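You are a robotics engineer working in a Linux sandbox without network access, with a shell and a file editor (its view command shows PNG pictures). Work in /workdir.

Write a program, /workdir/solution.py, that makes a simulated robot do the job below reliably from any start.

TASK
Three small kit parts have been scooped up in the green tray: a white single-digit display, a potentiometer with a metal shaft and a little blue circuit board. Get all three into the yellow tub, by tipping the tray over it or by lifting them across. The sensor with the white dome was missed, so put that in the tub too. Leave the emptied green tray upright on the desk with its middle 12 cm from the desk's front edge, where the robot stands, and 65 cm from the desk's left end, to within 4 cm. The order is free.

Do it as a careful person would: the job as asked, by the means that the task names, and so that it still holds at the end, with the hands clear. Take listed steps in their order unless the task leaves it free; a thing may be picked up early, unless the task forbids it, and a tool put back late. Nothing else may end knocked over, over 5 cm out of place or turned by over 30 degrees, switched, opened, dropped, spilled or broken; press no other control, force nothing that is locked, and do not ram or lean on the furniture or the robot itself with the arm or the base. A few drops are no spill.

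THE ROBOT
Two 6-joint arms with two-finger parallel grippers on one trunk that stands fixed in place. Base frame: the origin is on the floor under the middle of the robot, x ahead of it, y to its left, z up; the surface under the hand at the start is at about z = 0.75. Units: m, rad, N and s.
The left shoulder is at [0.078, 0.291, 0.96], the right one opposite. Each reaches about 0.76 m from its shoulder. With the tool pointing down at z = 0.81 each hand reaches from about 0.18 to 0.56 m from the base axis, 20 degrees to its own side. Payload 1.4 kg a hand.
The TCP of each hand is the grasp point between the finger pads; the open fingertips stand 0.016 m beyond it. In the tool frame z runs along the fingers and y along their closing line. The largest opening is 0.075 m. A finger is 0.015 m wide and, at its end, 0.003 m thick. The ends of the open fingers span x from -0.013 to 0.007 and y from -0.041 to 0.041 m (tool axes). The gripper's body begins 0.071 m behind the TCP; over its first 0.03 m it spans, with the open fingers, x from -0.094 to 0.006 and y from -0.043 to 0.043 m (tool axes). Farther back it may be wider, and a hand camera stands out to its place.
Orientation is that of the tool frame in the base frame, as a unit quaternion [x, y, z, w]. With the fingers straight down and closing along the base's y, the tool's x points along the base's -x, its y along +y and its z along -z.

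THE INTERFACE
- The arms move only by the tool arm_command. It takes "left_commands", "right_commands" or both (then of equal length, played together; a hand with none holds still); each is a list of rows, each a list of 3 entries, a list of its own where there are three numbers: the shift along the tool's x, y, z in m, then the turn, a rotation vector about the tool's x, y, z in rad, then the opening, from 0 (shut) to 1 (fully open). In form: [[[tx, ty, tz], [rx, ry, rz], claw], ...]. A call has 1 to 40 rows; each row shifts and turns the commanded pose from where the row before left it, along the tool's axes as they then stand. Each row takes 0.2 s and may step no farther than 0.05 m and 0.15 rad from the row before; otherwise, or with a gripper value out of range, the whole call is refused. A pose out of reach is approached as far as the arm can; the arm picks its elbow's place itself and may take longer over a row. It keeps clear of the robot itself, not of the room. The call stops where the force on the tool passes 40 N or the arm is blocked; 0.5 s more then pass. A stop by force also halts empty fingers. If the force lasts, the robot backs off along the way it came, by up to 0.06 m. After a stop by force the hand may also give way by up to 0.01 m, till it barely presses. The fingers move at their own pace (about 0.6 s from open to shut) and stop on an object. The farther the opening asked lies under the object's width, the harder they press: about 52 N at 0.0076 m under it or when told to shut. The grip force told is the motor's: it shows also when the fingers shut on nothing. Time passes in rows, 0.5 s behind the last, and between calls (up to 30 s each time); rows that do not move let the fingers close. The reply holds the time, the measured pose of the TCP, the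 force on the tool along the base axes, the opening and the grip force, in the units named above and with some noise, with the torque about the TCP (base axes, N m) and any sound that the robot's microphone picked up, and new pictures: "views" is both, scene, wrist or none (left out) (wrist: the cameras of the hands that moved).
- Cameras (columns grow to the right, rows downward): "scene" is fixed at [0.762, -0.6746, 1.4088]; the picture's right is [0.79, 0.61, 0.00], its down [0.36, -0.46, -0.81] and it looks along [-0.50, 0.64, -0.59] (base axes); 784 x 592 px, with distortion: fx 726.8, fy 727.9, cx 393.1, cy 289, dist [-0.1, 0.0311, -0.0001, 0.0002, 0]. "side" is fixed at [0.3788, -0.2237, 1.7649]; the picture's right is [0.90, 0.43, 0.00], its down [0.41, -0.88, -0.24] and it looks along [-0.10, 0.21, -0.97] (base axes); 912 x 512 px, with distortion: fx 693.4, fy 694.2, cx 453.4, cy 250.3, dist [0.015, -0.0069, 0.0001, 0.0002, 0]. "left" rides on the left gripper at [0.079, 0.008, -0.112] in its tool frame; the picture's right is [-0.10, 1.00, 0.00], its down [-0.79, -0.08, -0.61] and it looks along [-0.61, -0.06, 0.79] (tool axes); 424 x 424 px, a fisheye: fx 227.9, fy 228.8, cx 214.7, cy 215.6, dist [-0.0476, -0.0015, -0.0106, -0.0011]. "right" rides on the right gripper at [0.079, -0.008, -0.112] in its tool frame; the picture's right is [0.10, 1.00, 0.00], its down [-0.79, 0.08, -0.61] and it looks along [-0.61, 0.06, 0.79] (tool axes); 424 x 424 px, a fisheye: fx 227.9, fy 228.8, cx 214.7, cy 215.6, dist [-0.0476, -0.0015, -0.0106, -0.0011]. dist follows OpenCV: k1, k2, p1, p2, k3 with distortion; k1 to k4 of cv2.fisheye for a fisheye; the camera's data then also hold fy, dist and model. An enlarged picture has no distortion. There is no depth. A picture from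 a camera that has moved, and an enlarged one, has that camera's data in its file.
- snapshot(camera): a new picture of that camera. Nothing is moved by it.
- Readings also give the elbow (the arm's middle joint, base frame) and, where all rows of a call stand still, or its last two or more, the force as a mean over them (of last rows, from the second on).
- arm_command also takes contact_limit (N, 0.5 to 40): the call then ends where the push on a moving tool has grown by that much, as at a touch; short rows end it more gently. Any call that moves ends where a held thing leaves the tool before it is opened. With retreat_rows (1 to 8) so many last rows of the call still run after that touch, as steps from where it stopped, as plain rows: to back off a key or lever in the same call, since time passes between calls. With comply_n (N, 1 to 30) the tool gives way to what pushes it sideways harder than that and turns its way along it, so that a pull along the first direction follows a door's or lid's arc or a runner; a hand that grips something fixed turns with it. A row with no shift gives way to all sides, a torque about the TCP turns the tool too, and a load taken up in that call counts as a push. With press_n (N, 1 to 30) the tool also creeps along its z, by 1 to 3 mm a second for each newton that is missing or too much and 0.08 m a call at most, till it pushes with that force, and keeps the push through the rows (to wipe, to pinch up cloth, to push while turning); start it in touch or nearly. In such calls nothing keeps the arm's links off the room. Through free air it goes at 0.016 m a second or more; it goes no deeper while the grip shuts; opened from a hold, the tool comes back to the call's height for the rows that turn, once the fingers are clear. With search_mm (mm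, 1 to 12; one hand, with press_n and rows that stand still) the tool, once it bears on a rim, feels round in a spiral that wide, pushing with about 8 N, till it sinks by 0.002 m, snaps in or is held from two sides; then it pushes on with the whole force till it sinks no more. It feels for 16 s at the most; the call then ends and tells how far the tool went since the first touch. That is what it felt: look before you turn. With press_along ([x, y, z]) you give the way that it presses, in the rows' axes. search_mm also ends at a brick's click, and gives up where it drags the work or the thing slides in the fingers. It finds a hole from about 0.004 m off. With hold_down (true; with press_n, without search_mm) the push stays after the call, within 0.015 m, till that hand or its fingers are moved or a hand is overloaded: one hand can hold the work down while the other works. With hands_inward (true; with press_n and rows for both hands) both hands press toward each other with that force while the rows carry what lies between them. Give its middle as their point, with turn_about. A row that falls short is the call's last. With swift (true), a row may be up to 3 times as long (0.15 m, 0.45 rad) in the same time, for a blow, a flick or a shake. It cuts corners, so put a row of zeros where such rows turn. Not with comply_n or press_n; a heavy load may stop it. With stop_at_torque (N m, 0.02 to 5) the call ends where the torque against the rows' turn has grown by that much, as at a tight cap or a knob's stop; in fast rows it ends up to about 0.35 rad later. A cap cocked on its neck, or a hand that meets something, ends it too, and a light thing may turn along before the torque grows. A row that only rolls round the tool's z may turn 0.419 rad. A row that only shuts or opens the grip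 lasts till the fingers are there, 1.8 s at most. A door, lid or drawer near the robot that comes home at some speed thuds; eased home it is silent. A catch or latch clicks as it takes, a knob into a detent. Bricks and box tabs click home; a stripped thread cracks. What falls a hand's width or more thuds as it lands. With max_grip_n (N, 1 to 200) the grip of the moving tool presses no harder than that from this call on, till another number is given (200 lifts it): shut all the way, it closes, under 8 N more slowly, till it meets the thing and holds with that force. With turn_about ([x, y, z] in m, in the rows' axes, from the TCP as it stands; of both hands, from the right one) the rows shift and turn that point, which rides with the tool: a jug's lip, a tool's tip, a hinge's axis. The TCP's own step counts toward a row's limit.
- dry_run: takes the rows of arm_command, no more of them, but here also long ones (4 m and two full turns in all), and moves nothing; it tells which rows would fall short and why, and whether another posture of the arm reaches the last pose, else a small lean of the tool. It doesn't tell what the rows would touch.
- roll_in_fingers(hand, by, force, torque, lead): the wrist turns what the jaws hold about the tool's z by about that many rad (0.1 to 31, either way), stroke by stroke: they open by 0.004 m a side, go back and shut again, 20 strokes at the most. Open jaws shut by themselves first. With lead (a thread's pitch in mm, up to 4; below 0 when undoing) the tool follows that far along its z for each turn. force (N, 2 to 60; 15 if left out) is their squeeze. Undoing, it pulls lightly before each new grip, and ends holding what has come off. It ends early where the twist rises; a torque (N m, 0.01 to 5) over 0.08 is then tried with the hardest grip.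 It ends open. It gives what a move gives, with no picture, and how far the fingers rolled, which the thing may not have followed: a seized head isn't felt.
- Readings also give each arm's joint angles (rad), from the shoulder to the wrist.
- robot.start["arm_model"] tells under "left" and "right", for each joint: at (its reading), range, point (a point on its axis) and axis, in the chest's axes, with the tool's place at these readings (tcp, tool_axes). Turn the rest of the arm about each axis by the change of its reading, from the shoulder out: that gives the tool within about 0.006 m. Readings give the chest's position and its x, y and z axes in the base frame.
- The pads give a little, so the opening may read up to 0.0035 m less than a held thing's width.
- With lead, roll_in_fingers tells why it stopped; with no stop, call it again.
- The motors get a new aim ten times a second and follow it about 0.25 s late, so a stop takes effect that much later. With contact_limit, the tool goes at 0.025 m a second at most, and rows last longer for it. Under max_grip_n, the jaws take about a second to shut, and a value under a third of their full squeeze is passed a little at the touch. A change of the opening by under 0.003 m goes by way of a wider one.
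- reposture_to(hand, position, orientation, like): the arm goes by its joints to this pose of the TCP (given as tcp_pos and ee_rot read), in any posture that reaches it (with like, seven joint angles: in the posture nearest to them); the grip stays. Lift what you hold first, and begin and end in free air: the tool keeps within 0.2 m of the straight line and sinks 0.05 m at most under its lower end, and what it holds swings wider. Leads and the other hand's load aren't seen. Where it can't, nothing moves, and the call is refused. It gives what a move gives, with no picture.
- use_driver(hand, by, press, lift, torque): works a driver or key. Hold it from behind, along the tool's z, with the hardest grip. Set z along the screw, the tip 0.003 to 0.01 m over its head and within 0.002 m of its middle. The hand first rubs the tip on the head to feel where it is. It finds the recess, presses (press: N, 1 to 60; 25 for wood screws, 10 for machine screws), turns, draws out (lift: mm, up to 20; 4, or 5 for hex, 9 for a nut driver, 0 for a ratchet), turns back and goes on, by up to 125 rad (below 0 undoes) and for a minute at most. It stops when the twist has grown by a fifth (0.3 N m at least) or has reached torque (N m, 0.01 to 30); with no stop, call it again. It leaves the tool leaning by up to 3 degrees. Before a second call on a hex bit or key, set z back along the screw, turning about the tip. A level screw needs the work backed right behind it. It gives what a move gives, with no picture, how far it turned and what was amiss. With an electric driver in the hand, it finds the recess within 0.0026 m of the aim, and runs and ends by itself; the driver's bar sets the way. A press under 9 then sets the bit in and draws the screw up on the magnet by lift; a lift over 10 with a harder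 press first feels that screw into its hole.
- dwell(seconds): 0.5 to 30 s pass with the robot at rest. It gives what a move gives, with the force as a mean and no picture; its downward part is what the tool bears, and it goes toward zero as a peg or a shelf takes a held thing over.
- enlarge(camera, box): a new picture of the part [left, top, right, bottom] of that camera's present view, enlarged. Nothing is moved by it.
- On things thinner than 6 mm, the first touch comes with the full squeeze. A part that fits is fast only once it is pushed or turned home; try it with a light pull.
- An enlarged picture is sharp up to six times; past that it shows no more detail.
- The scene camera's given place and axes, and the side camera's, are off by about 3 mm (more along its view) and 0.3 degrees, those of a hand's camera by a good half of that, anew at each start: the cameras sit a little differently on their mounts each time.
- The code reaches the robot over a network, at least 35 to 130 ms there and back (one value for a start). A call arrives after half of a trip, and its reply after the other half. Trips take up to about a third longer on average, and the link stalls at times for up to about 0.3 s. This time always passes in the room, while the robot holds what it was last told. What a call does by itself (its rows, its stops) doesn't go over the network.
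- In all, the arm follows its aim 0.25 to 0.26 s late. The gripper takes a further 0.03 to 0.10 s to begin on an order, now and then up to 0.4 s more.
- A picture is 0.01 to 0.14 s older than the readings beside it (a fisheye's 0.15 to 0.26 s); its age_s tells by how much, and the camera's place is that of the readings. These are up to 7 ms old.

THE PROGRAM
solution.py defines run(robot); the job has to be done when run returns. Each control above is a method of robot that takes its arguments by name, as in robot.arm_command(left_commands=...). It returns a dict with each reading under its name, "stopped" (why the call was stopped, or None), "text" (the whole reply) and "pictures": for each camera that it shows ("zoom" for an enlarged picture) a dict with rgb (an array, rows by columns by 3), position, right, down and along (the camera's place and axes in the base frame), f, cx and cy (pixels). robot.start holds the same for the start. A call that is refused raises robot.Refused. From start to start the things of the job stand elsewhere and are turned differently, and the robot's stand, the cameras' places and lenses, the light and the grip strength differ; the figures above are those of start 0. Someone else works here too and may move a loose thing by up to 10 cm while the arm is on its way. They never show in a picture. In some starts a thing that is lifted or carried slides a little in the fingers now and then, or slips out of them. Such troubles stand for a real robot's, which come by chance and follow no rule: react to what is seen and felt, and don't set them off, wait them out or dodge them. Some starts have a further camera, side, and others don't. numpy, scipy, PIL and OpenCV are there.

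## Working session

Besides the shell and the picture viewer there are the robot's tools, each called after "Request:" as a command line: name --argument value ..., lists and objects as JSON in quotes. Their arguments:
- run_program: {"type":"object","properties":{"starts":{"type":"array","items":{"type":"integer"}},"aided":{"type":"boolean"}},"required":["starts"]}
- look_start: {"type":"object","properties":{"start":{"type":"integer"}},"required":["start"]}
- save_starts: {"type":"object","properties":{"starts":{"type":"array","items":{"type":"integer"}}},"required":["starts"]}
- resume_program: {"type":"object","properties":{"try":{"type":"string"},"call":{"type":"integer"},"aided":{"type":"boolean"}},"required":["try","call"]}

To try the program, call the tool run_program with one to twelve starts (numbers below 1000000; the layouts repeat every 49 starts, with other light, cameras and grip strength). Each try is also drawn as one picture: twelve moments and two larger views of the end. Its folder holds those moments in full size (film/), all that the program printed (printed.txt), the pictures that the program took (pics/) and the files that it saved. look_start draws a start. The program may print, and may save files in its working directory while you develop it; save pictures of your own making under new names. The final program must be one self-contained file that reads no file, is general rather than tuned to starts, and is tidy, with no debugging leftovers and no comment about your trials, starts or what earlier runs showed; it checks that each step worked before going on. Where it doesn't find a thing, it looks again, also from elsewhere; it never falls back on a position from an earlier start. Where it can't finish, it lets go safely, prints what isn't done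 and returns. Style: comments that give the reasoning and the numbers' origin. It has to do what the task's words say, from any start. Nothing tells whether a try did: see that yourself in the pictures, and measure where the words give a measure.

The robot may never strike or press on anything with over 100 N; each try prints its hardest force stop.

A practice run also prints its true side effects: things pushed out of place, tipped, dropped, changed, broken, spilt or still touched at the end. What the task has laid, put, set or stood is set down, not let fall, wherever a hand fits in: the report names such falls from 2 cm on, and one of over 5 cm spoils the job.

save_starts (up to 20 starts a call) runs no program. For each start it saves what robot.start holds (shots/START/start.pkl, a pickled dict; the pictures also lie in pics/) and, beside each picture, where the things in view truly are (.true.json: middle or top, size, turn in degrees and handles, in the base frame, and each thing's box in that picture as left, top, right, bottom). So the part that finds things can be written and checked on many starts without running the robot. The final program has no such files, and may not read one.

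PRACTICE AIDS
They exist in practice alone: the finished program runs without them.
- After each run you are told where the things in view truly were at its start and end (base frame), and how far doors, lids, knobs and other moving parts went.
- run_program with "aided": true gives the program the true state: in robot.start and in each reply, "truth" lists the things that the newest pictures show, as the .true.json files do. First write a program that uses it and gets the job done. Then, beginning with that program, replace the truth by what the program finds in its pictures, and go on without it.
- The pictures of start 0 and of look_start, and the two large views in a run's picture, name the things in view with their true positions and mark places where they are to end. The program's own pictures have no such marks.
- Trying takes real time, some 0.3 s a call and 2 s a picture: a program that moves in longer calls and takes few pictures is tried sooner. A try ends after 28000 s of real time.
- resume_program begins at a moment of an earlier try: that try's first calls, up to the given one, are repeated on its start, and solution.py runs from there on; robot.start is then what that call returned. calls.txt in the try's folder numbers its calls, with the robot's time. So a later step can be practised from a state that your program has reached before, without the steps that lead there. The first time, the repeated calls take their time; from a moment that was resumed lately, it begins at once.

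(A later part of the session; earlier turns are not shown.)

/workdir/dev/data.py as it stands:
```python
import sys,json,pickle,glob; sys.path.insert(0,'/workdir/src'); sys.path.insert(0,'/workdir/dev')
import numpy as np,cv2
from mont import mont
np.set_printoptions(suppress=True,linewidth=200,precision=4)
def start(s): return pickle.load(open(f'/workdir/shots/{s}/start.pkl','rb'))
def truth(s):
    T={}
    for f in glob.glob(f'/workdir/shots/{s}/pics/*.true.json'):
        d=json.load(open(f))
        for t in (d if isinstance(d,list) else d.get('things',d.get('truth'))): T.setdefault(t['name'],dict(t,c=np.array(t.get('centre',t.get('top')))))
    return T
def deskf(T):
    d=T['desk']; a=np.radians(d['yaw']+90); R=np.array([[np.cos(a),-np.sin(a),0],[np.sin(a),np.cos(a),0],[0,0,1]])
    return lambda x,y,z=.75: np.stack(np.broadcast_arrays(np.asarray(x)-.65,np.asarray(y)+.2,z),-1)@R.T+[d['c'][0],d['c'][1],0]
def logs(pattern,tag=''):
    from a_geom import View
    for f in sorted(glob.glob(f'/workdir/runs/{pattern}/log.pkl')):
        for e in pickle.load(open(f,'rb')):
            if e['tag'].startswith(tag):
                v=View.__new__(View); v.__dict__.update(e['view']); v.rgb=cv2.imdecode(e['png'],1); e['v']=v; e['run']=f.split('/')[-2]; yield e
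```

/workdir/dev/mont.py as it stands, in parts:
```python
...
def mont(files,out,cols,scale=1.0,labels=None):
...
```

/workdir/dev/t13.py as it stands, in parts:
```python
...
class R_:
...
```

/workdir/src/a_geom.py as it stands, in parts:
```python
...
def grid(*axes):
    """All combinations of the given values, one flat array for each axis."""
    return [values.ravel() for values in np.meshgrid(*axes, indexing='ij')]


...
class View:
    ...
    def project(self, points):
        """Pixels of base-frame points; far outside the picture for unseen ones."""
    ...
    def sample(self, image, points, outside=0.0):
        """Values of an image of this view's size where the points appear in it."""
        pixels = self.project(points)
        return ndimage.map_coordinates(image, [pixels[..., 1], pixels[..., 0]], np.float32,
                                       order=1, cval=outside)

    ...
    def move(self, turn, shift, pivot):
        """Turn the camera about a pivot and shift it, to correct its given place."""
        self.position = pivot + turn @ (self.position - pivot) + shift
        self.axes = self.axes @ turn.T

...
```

```bash
cd /workdir; cat dev/p1.py dev/t17.py dev/t13.py dev/mont.py; ls runs/010_start8 runs/010_start8/pics | head -80; cat runs/010_start8/notes.txt | cut -c1-220
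```

```text
from oracle import *
def run(robot):
    S=Spy(robot); J=Job(S); T=S.T; rng=np.random.default_rng(int(T['desk']['c'][0]*1000))
    tb=lambda k,n:Bin(k,T[n]['c'],np.radians(T[n]['yaw']))
    J.bins={TRAY:tb(TRAY,KEY[0]),TUB:tb(TUB,KEY[1])}; J.clutter=clutter(T)
    for a in J.arms:
        p,R=a.pose
        if J.far(a,p)<.22: a.glide(p+.08*heading(a.bearing(p))+.04*UP,R)
        J.park(a); keep(S,'tips '+a.side,a.look(a.pose[0]+a.pose[1]@[0,0,.012],.048),pose=a.pose,w=a.width)
    for a in J.arms:
        J.use(a)
        keep(S,'tips '+a.side,a.look(a.pose[0]+a.pose[1]@[0,0,.012],.048),pose=a.pose,w=a.width)
        spot=deskf(T)(.35,.24) if a.side=='left' else deskf(T)(.33,-.27)
        if J.far(a,spot)<.2: spot=deskf(T)(.25,.06)
        R=tool_axes(a.bearing(spot),np.radians(15 if J.far(a,spot)<.52 else 33)); a.opening=.03; p=spot+UP*tips_below(R,.03)
        travel(a,J.obstacles,p+.04*UP,R); a.glide(p+.010*UP,R); a.settle(p+.010*UP,R,.001); o=[]
        for h in np.arange(.008,-.0121,-.002):
            a.glide(p+h*UP,R,.02); o.append('%.1f'%((a.pose[0][2]-tips_below(a.pose[1],.03)-.75)*1000))
        print(a.side,'contact',*o); a.glide(p+.05*UP,R)
    if T['desk']['yaw']<-100:
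        a=J.arms[1]; a.error[:]=0; travel(a,J.obstacles,np.array([.3,-.2,.88]),tool_axes(0,.1)); res=[]
        p0,R0=a.chain.forward(a.aim)
        while len(res)<150:
            p=np.array([rng.uniform(.18,.24),rng.uniform(-.27,-.12),rng.uniform(.77,.84)]); R=tool_axes(a.bearing(p)+rng.uniform(-1.2,1.2),rng.uniform(-.26,.35))
            pts=HAND.copy(); pts[:,1]+=HAND_FINGER*.015; P=pts@R.T+p; d=robot_distance(P)
            if not a.solve(p,R)[1] or not -.012<d.min()<.022: continue
            r=robot.dry_run(right_commands=[[((p-p0)@R0).tolist(),rotvec(R0.T@R).tolist(),.4]])
            res.append((d.min(),pts[d.argmin()],P[d.argmin()],r['text']))
        pickle.dump(res,open('dry.pkl','wb'))
    dump()
from t13 import *
from scipy.optimize import minimize
import warnings; warnings.simplefilter('ignore')
eyes=[Arm(R_(start(s)),side).eye for s in range(49) for side in('left','right')]
L=[ndimage.gaussian_filter(np.log(v.rgb.mean(-1)+8),.5) for v in eyes]
def outline(P,w=.0375):
    pts=np.vstack([np.linspace(a,b,n+1)[:-1]+(b-a)/n/2 for a,b,n in zip(P,P[1:],(6,7,3,10))]); tan=np.vstack([np.tile(b-a,(n,1)) for a,b,n in zip(P,P[1:],(6,7,3,10))])
    pts=pts+[0,w,0]; return np.vstack([pts,pts*[1,-1,1]]),np.vstack([tan,tan*[1,-1,1]])
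def score(v,im,pts,tan,sh):
    n=np.cross(tan,pts-v.position); n/=np.linalg.norm(n,axis=1)[:,None]
    q=pts-sh[:,None]; return np.tanh(abs(v.sample(im,q+n*.0005)-v.sample(im,q-n*.0005))/.5).mean(1)
def search(v,im,pts,tan):
    ray=np.array([0,0,.016])-v.position; ray/=np.linalg.norm(ray); B=np.array([np.cross([0,1,0],ray),[0,1,0],ray*2.5]); best=np.zeros(3)
    for st,n in((.0008,6),(.00025,3)):
        g=np.arange(-n,n+1)*st; sh=best+np.stack(grid(g,g,g[2:-2] if n==6 else g),-1)@B; s=score(v,im,pts,tan,sh); best=sh[s.argmax()]
    return best,s.max()
P=np.array([(-.022,0,0),(-.009,0,.014),(.004,0,.016),(.004,.003,.016),(.005,.0065,0.)])
for it in range(3):
    o=outline(P); r=[search(v,im,*o) for v,im in zip(eyes,L)]; sh=np.array([x[0] for x in r]); sc=np.array([x[1] for x in r])
    m=np.median(sh,0); print('mean',sh.mean(0)*1000,m*1000,'sd',sh.std(0)*1000,'score',np.percentile(sc,[0,10,50]))
    m[1]=0; sh-=m; P=P-m
    idx=[(0,0),(1,0),(1,2),(2,0),(2,2),(3,0),(3,1),(4,0),(4,1)]
    def mk(x):
        Q=P.copy()
        for (i,j),d in zip(idx,x): Q[i,j]+=d/1000
        return Q
    def f(x):
        o=outline(mk(x)); return -np.mean([score(eyes[k],L[k],*o,sh[k:k+1])[0] for k in range(0,98,3)])+2e-4*(x@x)
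    P=mk(minimize(f,np.zeros(9),method='Powell',options=dict(maxfev=350,xtol=.05)).x); print((P*1000).round(1).tolist())
print([(s,(sh[2*s]*1000).round(1),(sh[2*s+1]*1000).round(1)) for s in(0,3,6)])
from data import *
from d_plan import *
import time
def box(c,yaw,L,W,H,z0):
    x,y,z=grid(np.arange(-L/2,L/2+1e-4,.002),np.arange(-W/2,W/2+1e-4,.002),np.arange(0,H,.003)); return np.c_[x,y,z]@rot(UP*yaw).T+[c[0],c[1],z0]
def rect(chart,c,yaw,L,W): return (abs((chart.xy-c[:2])@rot(UP*yaw)[:2,:2])<[L/2,W/2]).all(-1)
def clutter(T):
    f=deskf(T); y0=np.radians(T['desk']['yaw']+90); W=WORKSPACE; D=np.radians
    low=rect(W,f(.53,-.109),y0,.1,.08)|rect(W,f(.479,-.214),y0,.075,.127)|rect(W,f(.553,-.199),y0,.08,.067)|rect(W,f(.683,-.123),y0+D(27),.068,.062)|rect(W,f(.56,-.28),y0,.2,.16)
    return [Heap(W,low,.77),Heap(W,rect(W,f(.572,.001),y0+D(-7),.188,.15)|rect(W,f(.592,.164),y0+D(-7),.188,.17),.789)]
def eul(p,a): 
    e=Rotation.from_matrix(p.axes).as_euler('ZYZ'); return '%5.1f y%4.0f t%3.0f r%4.0f'%(p.cost,np.degrees(wrap(e[0]-a.bearing(p.place))),180-np.degrees(e[1]),np.degrees(e[2]))
class R_:
    def __init__(s,st): s.start=st
if __name__=='__main__':
  import warnings; warnings.simplefilter('ignore')
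  for s in map(int,sys.argv[1:]):
    t0=time.time();st=start(s);T=truth(s);f=deskf(T); arms=[Arm(R_(st),x) for x in('left','right')]
    tray=Bin(TRAY,T['parts tray']['c'],np.radians(T['parts tray']['yaw'])); tub=Bin(TUB,T['spent cell tub']['c'],np.radians(T['spent cell tub']['yaw']))
    ob=clutter(T); goal=f(.28,.1); y0=np.radians(T['desk']['yaw']+90); t2=Bin(TRAY,goal,tray.yaw)
    sens=box(f(.619,-.107),y0+np.radians(-34),.024,.032,.02,.752); board=box(f(.325,.09),y0,.028,.022,.013,.753)
    for a in arms:
        sh=plan_shift(a,ob+[tub],[],tray,goal)[0]; g=plan_grasp(a,ob+[tub,t2],board,.753); gs=plan_grasp(a,ob+[tub,t2],sens,.752)
        load=box([0,0],0,.028,.022,.013,.002); r=plan_release(a,ob+[tub,t2],tub,load,.03,.014)
        print('%2d'%s,a.side[0],' | '.join(n+' '+(eul(p,a) if p.place is not None else ' '*21) for n,p in(('shift',sh),('board',g),('sens',gs),('rel',r))),'%.0fs'%(time.time()-t0))
import cv2,numpy as np,sys
def mont(files,out,cols,scale=1.0,labels=None):
    ims=[cv2.imread(f) if isinstance(f,str) else f for f in files]
    ims=[cv2.resize(i,None,fx=scale,fy=scale,interpolation=cv2.INTER_AREA if scale<1 else cv2.INTER_CUBIC) for i in ims]
    h=max(i.shape[0] for i in ims);w=max(i.shape[1] for i in ims)
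    rows=(len(ims)+cols-1)//cols
    M=np.zeros((h*rows,w*cols,3),np.uint8)
    for k,i in enumerate(ims):
        y,x=(k//cols)*h,(k%cols)*w
        M[y:y+i.shape[0],x:x+i.shape[1]]=i
        if labels: cv2.putText(M,str(labels[k]),(x+4,y+16),0,0.55,(0,255,255),2)
    cv2.imwrite(out,M)
if __name__=='__main__':
    cam=sys.argv[1]; ss=[int(a) for a in sys.argv[2:]]
    mont([f'shots/{s}/pics/000_{cam}.png' for s in ss],'pics/m.png',3,0.7,ss)
runs/010_start8:
calls.txt
film
film.png
log.pkl
notes.txt
pics
printed.txt
solution.py

runs/010_start8/pics:
000_left.json
000_left.png
000_right.json
000_right.png
000_scene.json
000_scene.png
000_side.json
000_side.png
004_scene.json
004_scene.png
005_side.json
005_side.png
009_zoom.json
009_zoom.png
013_zoom.json
013_zoom.png
016_zoom.json
016_zoom.png
020_zoom.json
020_zoom.png
037_left.json
037_left.png
041_zoom.json
041_zoom.png
045_zoom.json
045_zoom.png
048_zoom.json
048_zoom.png
049_zoom.json
049_zoom.png
053_zoom.json
053_zoom.png
057_zoom.json
057_zoom.png
066_zoom.json
066_zoom.png
079_zoom.json
079_zoom.png
083_zoom.json
083_zoom.png
093_zoom.json
093_zoom.png
103_zoom.json
103_zoom.png
106_zoom.json
106_zoom.png
117_zoom.json
117_zoom.png
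128_zoom.json
128_zoom.png
131_zoom.json
131_zoom.png
132_zoom.json
132_zoom.png
133_zoom.json
133_zoom.png
137_right.json
137_right.png
139_zoom.json
139_zoom.png
142_right.json
142_right.png
144_zoom.json
144_zoom.png
148_zoom.json
148_zoom.png
159_scene.json
159_scene.png
160_side.json
  6.5 #4 == tray
 12.8 #7 inspect left yellow tub [ 0.7 -0.3] -0.3 [-0.4 -0.1  0.  -0.8 -0.8  3.7] [-4.  3. -2.]
 17.4 #10 inspect left green tray [-0.1  0.5] 0.0 [-0.2 -0.2  0.1 -0.3 -1.4  4. ] [ 0.  4. -2.]
 20.5 #13 inspect left green tray [-0.1  0.1] 0.1 [-0.3 -0.2  0.1 -0.2 -1.6  4. ] [ 1.  5. -1.]
 25.0 #16 glance green tray 2.9 [ 0.9 -2.4] -0.1
 26.6 #17   settle 0.6 -> 0.6 in 0
 28.1 #18 lower left   0.1 y  17 t 15 r  -0 err [0.8 0.2 1.6]
 28.1 #18   settle 1.8 -> 1.8 in 0
 30.3 #19   fingers 0.0 0.0012
 34.4 #21    MOVED motor driver board [0.535 0.202 0.764] -> [0.424 0.192 0.768] -90.0 1
 34.4 #21    MOVED single-digit display [0.473 0.198 0.764] -> [0.363 0.188 0.767] -90.0 1
 34.4 #21    MOVED potentiometer [0.505 0.206 0.766] -> [0.394 0.196 0.769] -90.0 1
 34.4 #21    MOVED parts tray [0.491 0.212 0.767] -> [0.38  0.202 0.771] 0.0 1
 37.3 #24   settle 3.6 -> 2.4 in 2
 39.1 #25   fingers 0.02 0.02
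 47.1 #29 == single-digit display
 56.9 #32 inspect left green tray [ 1.  -2.5] -0.1 [-0.3  0.9 -0.2 -1.1 -1.7  4. ] [-2.  6.  6.]
 62.9 #35 inspect left green tray [ 0.9 -1.7] -0.2 [-0.3  0.9 -0.2 -1.3 -1.7  4. ] [-2.  6.  7.]
 74.0 #41 inspect left green tray [ 0.3 -2.2] -0.2 [-0.3  1.  -0.2 -1.5 -1.8  4. ] [-3.  6.  8.]
 80.9 #45   settle 1.3 -> 1.3 in 0
 82.3 #46 lower left   0.5 y  23 t 15 r   0 err [ 0.9 -0.6  0.7]
 82.3 #46   settle 1.3 -> 1.3 in 0
 85.1 #47   fingers 0.0 0.0136
 90.9 #49    MOVED single-digit display [0.361 0.189 0.798] -> [0.374 0.072 0.821] -138.0 0
 92.0 #51 glance yellow tub 3.0 [ 0.2 -2.9] 0.2
 95.2 #54    MOVED single-digit display [0.373 0.07  0.812] -> [0.37  0.07  0.808] -138.0 1
 96.0 #55   settle 2.8 -> 2.0 in 2
 98.4 #56    MOVED single-digit display [0.369 0.07  0.809] -> [0.372 0.069 0.766] -138.0 1
 98.4 #56 lower left   0.1 y  -8 t 15 r   0 err [0.1 0.2 0.4]
100.3 #57   fingers 0.0226 0.0224
102.5 #58 == potentiometer
109.8 #61 inspect left green tray [0.9 0.1] 0.1 [-0.3  1.1 -0.2 -1.6 -1.7  4. ] [-4.  6.  8.]
116.7 #65   settle 1.1 -> 1.1 in 0
118.2 #66 lower left   5.1 y  15 t 15 r   0 err [ 0.9 -0.2  1.7]
119.0 #67   settle 1.9 -> 0.6 in 1
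121.8 #68   fingers 0.0 0.0248
128.2 #70    MOVED potentiometer [0.391 0.197 0.799] -> [0.365 0.075 0.821] -132.0 10
129.3 #72 glance yellow tub 0.9 [-0.6 -3.1] 0.1
131.6 #74   settle 1.1 -> 1.1 in 0
133.6 #75 lower left   3.9 y  -8 t  5 r   0 err [-0.1  0.3 -1.3]
135.4 #76    MOVED potentiometer [0.366 0.075 0.773] -> [0.365 0.07  0.771] -141.0 27
135.4 #76   fingers 0.0338 0.034
137.7 #77    MOVED single-digit display [0.371 0.07  0.758] -> [0.371 0.077 0.758] -175.0 0
137.7 #77    MOVED potentiometer [0.365 0.07  0.771] -> [0.359 0.07  0.764] -161.0 63
137.7 #77 == motor driver board
146.1 #80 inspect left green tray [0.9 0.1] 0.1 [-0.3  1.1 -0.2 -1.7 -1.7  4. ] [-4.  6.  9.]
154.1 #86   settle 2.1 -> 1.2 in 2
155.5 #87 lower left   1.0 y   8 t 18 r -10 err [-0.5 -0.2  0.1]
155.5 #87   settle 0.6 -> 0.6 in 0
158.8 #88   fingers 0.0 0.0212
164.2 #90    MOVED motor driver board [0.422 0.195 0.797] -> [0.375 0.064 0.819] -134.0 5
165.3 #92 glance yellow tub 0.9 [-0.2 -3.8] 0.1
167.8 #94   settle 0.3 -> 0.3 in 0
169.8 #95 lower left   2.2 y  -8 t 15 r   0 err [-0.8 -0.7 -0.3]
171.7 #96    MOVED motor driver board [0.376 0.063 0.772] -> [0.378 0.056 0.764] -142.0 22
171.7 #96    MOVED single-digit display [0.371 0.077 0.758] -> [0.371 0.082 0.758] -171.0 0
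171.7 #96   fingers 0.0302 0.03
173.9 #97 == motion sensor
189.1 #101 inspect right yellow tub [ 0.3 -3.2] -0.1 [ 0.2 -0.1 -0.  -0.3  2.1 -2.4] [-4. -4. -1.]
193.2 #104 inspect right green tray [0.7 0.6] -0.4 [ 0.2  0.1 -0.  -0.1  2.1 -2.9] [-3. -2. -0.]
211.8 #120   settle 1.5 -> 1.5 in 0
213.2 #121    MOVED motion sensor [ 0.719 -0.007  0.764] -> [ 0.723 -0.004  0.764] -31.0 0
213.2 #121 lower right  25.4 y  -0 t 57 r  30 err [4.  0.5 9.8]
215.0 #123   settle 10.6 -> 11.5 in 2
219.6 #124    MOVED motion sensor [ 0.723 -0.003  0.764] -> [0.732 0.002 0.764] -11.0 0
219.6 #124   fingers 0.0 0.0
221.7 #125   fingers 0.0501 0.0504
223.5 #126 TROUBLE the fingers caught nothing
231.0 #132 == motion sensor
255.6 #148   settle 1.5 -> 1.5 in 0
257.0 #149 lower right  31.2 y  15 t 60 r -50 err [ 3.   2.1 11.9]
258.7 #151   settle 12.4 -> 13.2 in 2
261.7 #152    MOVED motion sensor [0.734 0.001 0.765] -> [ 0.741 -0.007  0.766] -29.0 13
261.7 #152    TEXT stopped in row 4 (right hand): the held thing left the tool; the commanded pose is now the measured one ['stopped in row 4 (right hand): the held thing left the tool; the commanded pose is now the meas
261.7 #152 TROUBLE the right arm was stopped: stopped in row 4 (right hand): the held thing left the tool; the commanded pose is now the measured one
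262.5 #153    MOVED motion sensor [ 0.741 -0.007  0.766] -> [ 0.739 -0.01   0.764] -33.0 0
262.5 #153    TEXT stopped in row 1 (right hand): the held thing left the tool; the commanded pose is now the measured one ['stopped in row 1 (right hand): the held thing left the tool; the commanded pose is now the meas
262.5 #153 Traceback (most recent call last):
  File "/workdir/dev/oracle.py", line 70, in go
    load=J.pick(arm,plan,b); J.deliver(arm,load); J.done=getattr(J,'done',[])+[n]
  File "/workdir/src/f_job.py", line 155, in pick
    width = arm.fingers(0.0, max_grip_n=20)
  File "/workdir/dev/spy.py", line 37, in g
    r=f(*a,**k)
  File "/workdir/src/b_arm.py", line 226, in fingers
    self._send([self.aim] * 5, **options)
    ~~~~~~~~~~^^^^^^^^^^^^^^^^^^^^^^^^^^^
  File "/workdir/src/b_arm.py", line 165, in _send
    raise Trouble(f"the {self.side} arm was stopped: {self.reading['stopped']}")
b_arm.Trouble: the right arm was stopped: stopped in row 4 (right hand): the held thing left the tool; the commanded pose is now the measured one

During handling of the above exception, another exception occurred:

Traceback (most recent call last):
  File "/workdir/dev/oracle.py", line 12, in run
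    try: go(S)
         ~~^^^
  File "/workdir/dev/oracle.py", line 74, in go
    if a.pose[0][2]<.83: a.glide(a.pose[0]+.04*UP,a.pose[1])
                         ~~~~~~~^^^^^^^^^^^^^^^^^^^^^^^^^^^^
  File "/workdir/src/b_arm.py", line 206, in glide
    self.follow(self.way(self.joints, self.solve(place, axes)[0]), speed)
    ~~~~~~~~~~~^^^^^^^^^^^^^^^^^^^^^^^^^^^^^^^^^^^^^^^^^^^^^^^^^^^^^^^^^^
  File "/workdir/src/b_arm.py", line 183, in follow
    self._send(aims[1:])
    ~~~~~~~~~~^^^^^^^^^^
  File "/workdir/src/b_arm.py", line 165, in _send
    raise Trouble(f"the {self.side} arm was stopped: {self.reading['stopped']}")
b_arm.Trouble: the right arm was stopped: stopped in row 1 (right hand): the held thing left the tool; the commanded pose is now the measured one
```

View /workdir/start0/pics/000_scene.png

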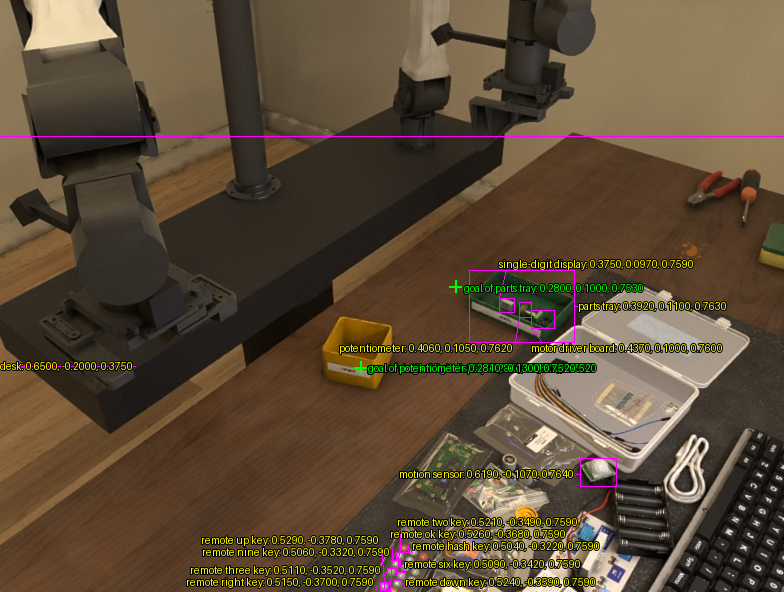

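View /workdir/start0/pics/000_side.png

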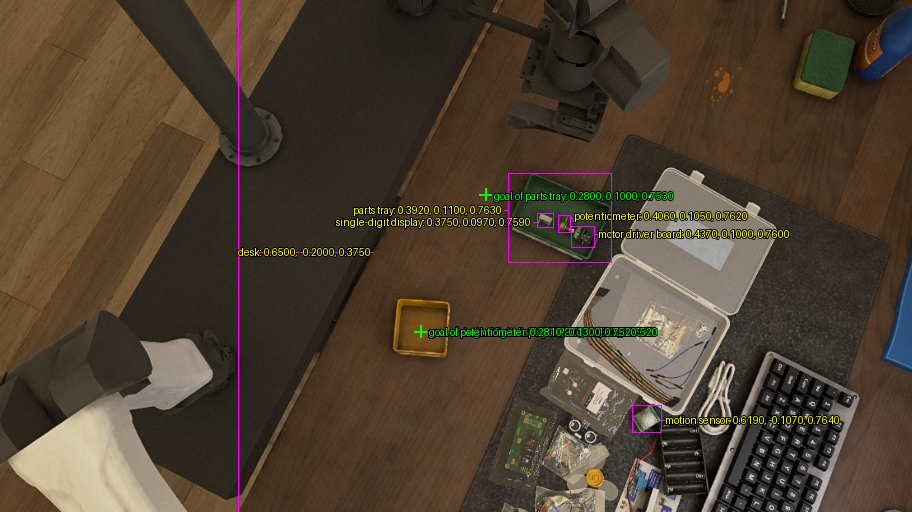

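```bash
cd /workdir/dev; cat > t20.py <<'E'
from data import *
ims=[];lab=[]
for e in logs('010_*'):
    if e['tag'].startswith(('inspect green','tray ')):
        ims.append(cv2.resize(e['v'].rgb[...,::-1],(424,int(424*e['v'].rgb.shape[0]/e['v'].rgb.shape[1])))[:424]); lab.append(e['run'][4:]+' '+e['tag'][-10:]+' %d'%e['n'])
print(len(ims)); mont(ims[:16],'../pics/m.png',4,.9,lab)
ims=[];lab=[]
for e in logs('010_*'):
    if 'motion' in e['tag'] or e['tag'].startswith(('thing','lookout')):
        ims.append(cv2.resize(e['v'].rgb[...,::-1],(424,int(424*e['v'].rgb.shape[0]/e['v'].rgb.shape[1])))[:424]); lab.append(e['run'][4:]+' '+e['tag'][:10]+' %d'%e['n'])
print(len(ims)); mont(ims[:16],'../pics/m2.png',4,.9,lab)
E
python t20.py
```

```text
20
16
```

View /workdir/pics/m.png

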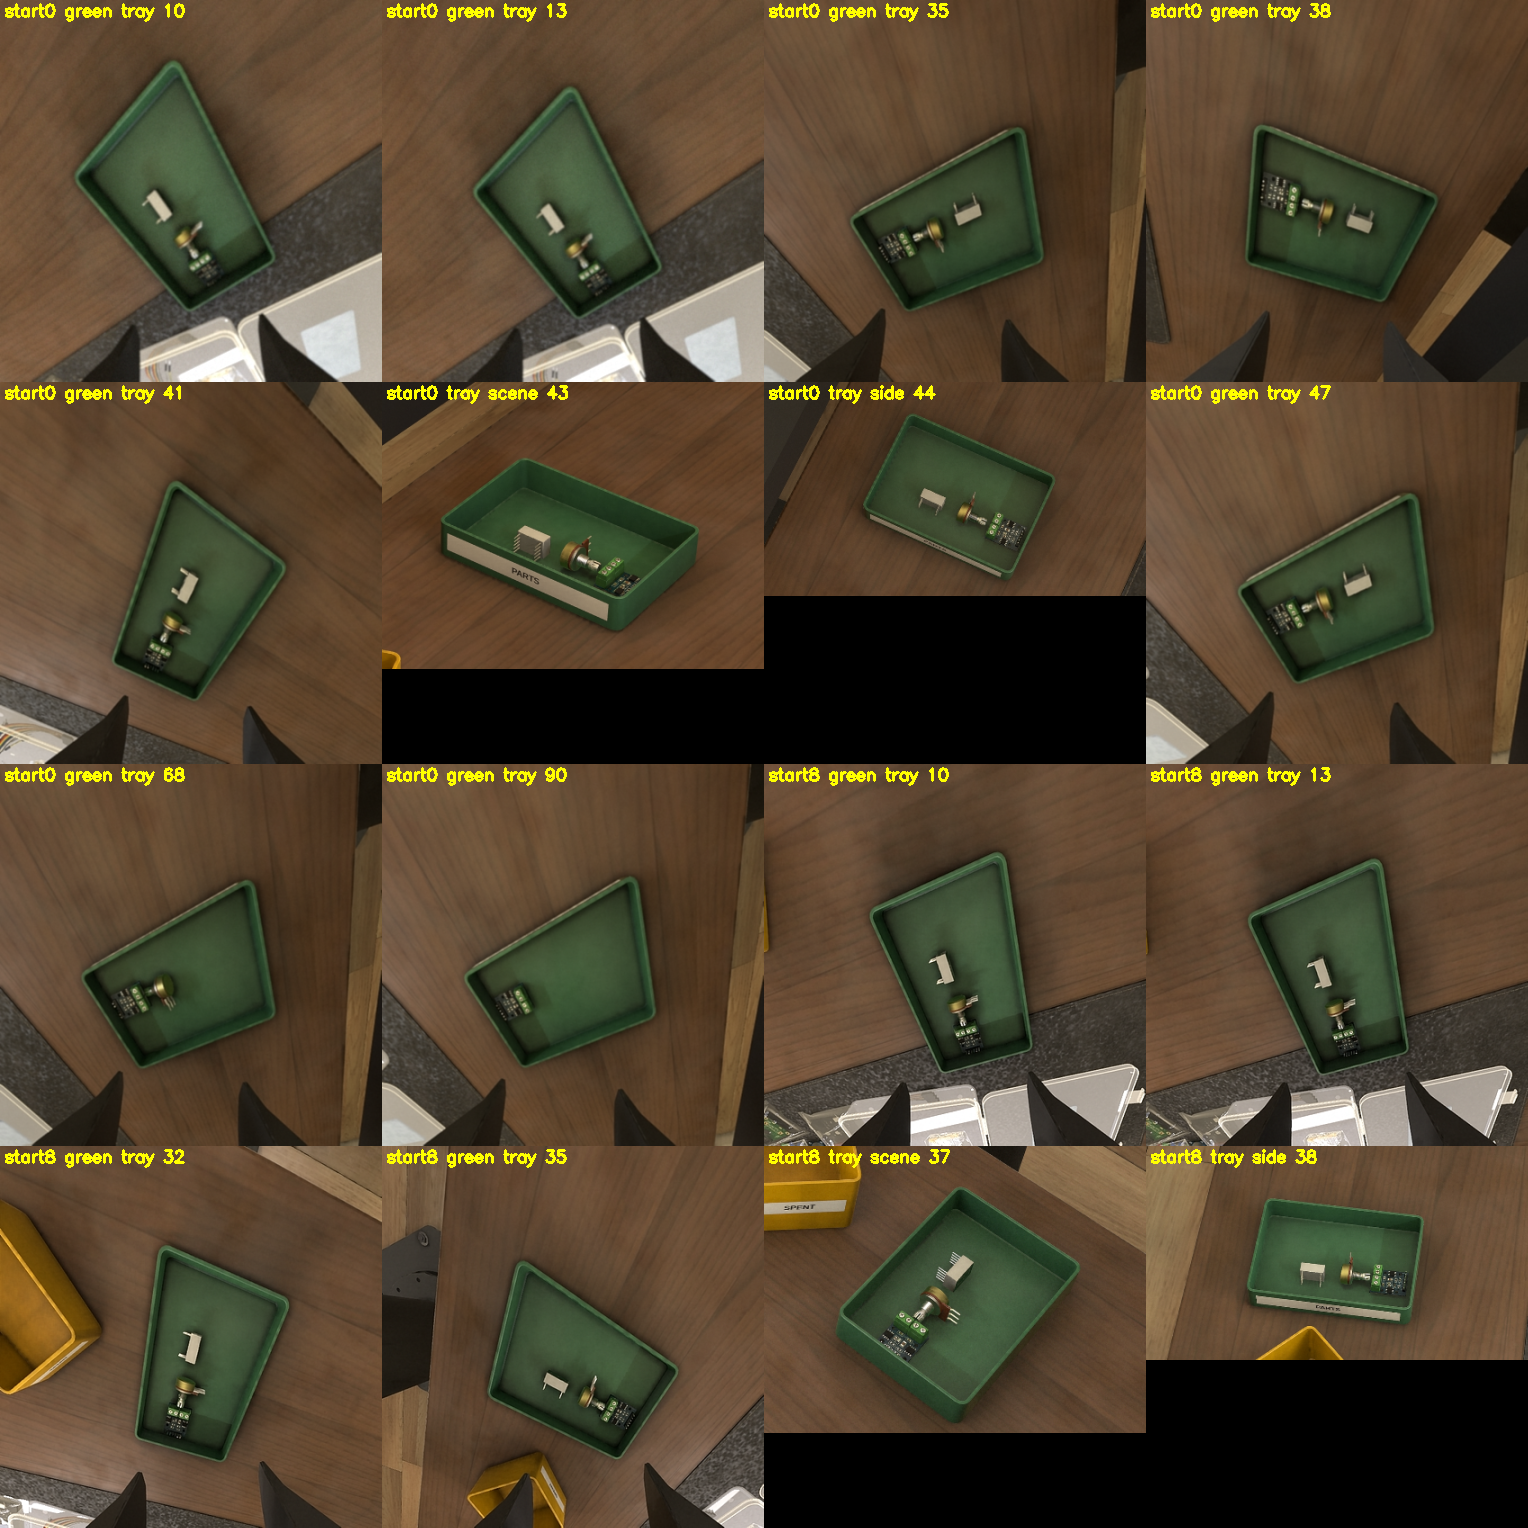

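View /workdir/pics/m2.png

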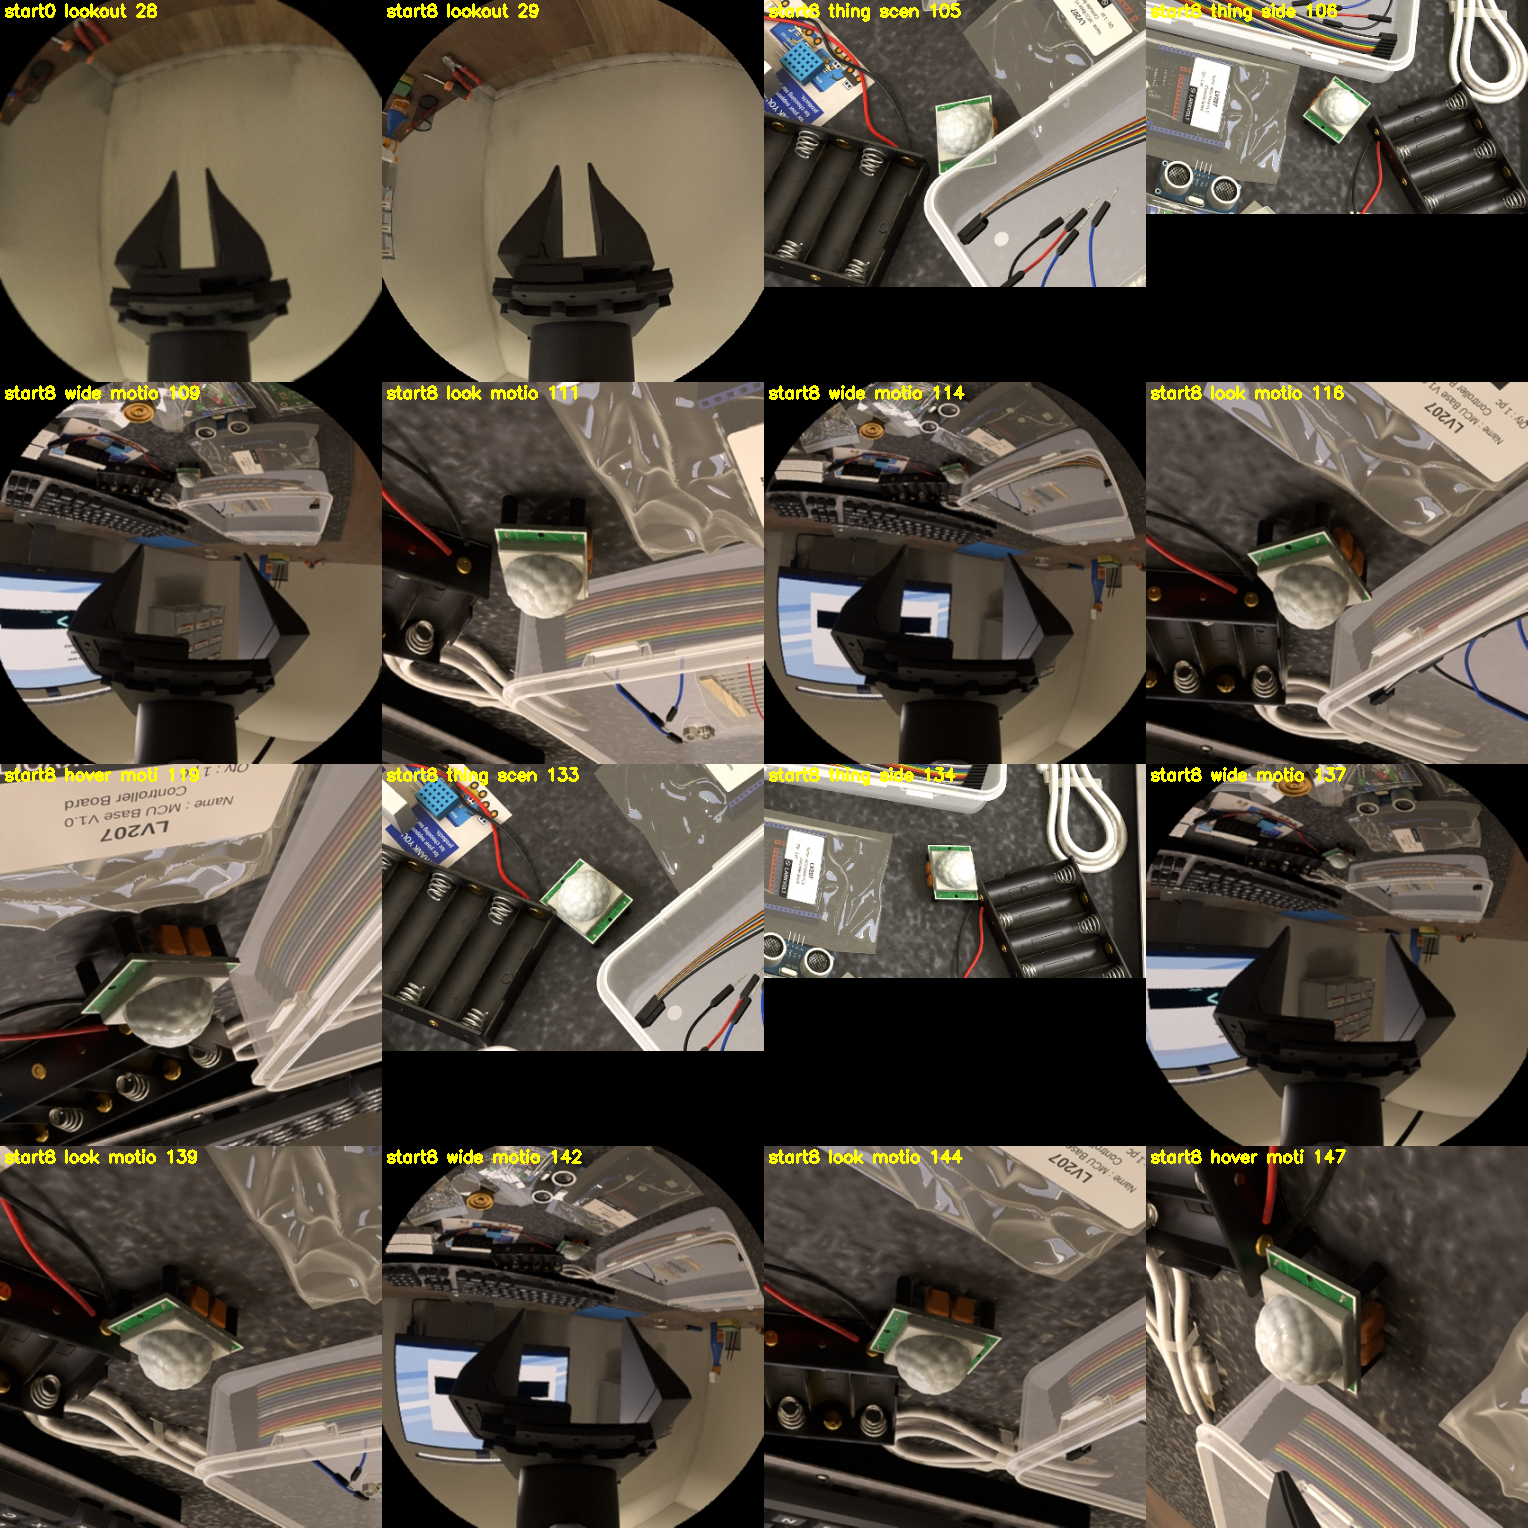

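```bash
cd /workdir/dev; cat > t21.py <<'E'
from t13 import *
import warnings; warnings.simplefilter('ignore')
P=np.array([(-19.1,0,-1.4),(-5.6,0,14.2),(5.7,0,14.1),(5.9,2.4,14.6),(4.6,6.4,-1.4)])/1000
def outline(w):
    pts=np.vstack([np.linspace(a,b,n+1)[:-1]+(b-a)/n/2 for a,b,n in zip(P,P[1:],(12,12,5,20))]); tan=np.vstack([np.tile(b-a,(n,1)) for a,b,n in zip(P,P[1:],(12,12,5,20))])
    pts=pts+[0,w,0]; return np.vstack([pts,pts*[1,-1,1]]),np.vstack([tan,tan*[1,-1,1]])
def score(v,pts,tan,sh,d):
    im=ndimage.gaussian_filter(np.log(v.rgb.mean(-1)+8),.5)
    n=np.cross(tan,pts-v.position); n/=np.linalg.norm(n,axis=1)[:,None]
    q=pts-sh[:,None]; return np.tanh(abs(v.sample(im,q+n*d)-v.sample(im,q-n*d))/.5).mean(1)
def search(vs,w=.0375):
    pts,tan=outline(w); v=vs[0]
    ray=np.array([0,0,.016])-v.position; ray/=np.linalg.norm(ray); B=np.array([np.cross([0,1,0],ray),[0,1,0],ray*2.5]); best=np.zeros(3)
    for st,n,d in((.0008,7,.0006),(.00025,3,.0004),(.0001,3,.0003)):
        g=np.arange(-n,n+1)*st; sh=best+np.stack(grid(g,g,g[3:-3] if n==7 else g),-1)@B; s=sum(score(v,pts,tan,sh,d) for v in vs)/len(vs); best=sh[s.argmax()]
    return best,s.max()
ims=[]
for e in logs('011_*','tips'):
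    v=e['v']; p,R=e['pose']; v.move(R.T,-p,p); s=int(e['run'].split('start')[1]); side=e['tag'].split()[1]
    eye=Arm(R_(start(s)),side).eye
    sh,sc=search([v],e['w']/2); s0,c0=search([eye])
    print(e['run'],side,e['w'],(sh*1000).round(1),round(sc,2),'start',(s0*1000).round(1),round(c0,2),((v.position-eye.position)*1000).round(1))
    im=v.rgb[...,::-1].copy()
    for q in v.project(outline(e['w']/2)[0]-sh): im[int(round(q[1])),min(int(round(q[0])),423)]=(0,255,0)
    ims.append(im[100:330])
mont(ims,'../pics/m.png',4,.9)
E
python t21.py
```

```text
011_start0 left 0.075 [0.2 1.2 2.9] 0.76 start [0.1 2.3 4.4] 0.4 [0.3 0.5 0.2]
011_start0 right 0.075 [-0.9 -0.3 -2.6] 0.74 start [-1.5 -0.5 -1.7] 0.53 [-0.7 -0.6 -0.2]
011_start0 left 0.075 [0.6 1.9 2.9] 0.9 start [0.1 2.3 4.4] 0.4 [-0.2  0.1  0.5]
011_start0 right 0.075 [-1.  -1.4 -3. ] 0.89 start [-1.5 -0.5 -1.7] 0.53 [-0.5  0.7 -0. ]
011_start3 left 0.075 [ 1.9 -0.  -0.1] 0.77 start [1.  0.5 0.6] 0.54 [-0.8  0.3 -0.1]
011_start3 right 0.075 [ 1.8 -2.  -2.3] 0.75 start [ 1.9 -1.8 -1.5] 0.57 [ 0.4 -0.1 -0. ]
011_start3 left 0.075 [ 0.9 -0.1  0.1] 0.9 start [1.  0.5 0.6] 0.54 [0.1 0.2 0.1]
011_start3 right 0.075 [ 2.4 -1.7 -2.2] 0.9 start [ 1.9 -1.8 -1.5] 0.57 [-0.1 -0.2  0.2]
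011_start6 left 0.075 [ 0.8 -0.6 -0.5] 0.87 start [ 0.2 -0.   1.2] 0.39 [-0.4  0.2  0.2]
011_start6 right 0.075 [ 2.8 -2.1  0.5] 0.68 start [ 3.7 -0.9  1.5] 0.56 [ 1.3  0.4 -0.5]
011_start6 left 0.075 [ 0.5 -0.1 -0.4] 0.95 start [ 0.2 -0.   1.2] 0.39 [-0.2 -0.2  0.1]
011_start6 right 0.075 [ 3.6 -2.1 -0.2] 0.67 start [ 3.7 -0.9  1.5] 0.56 [ 0.5  0.4 -0.2]
```

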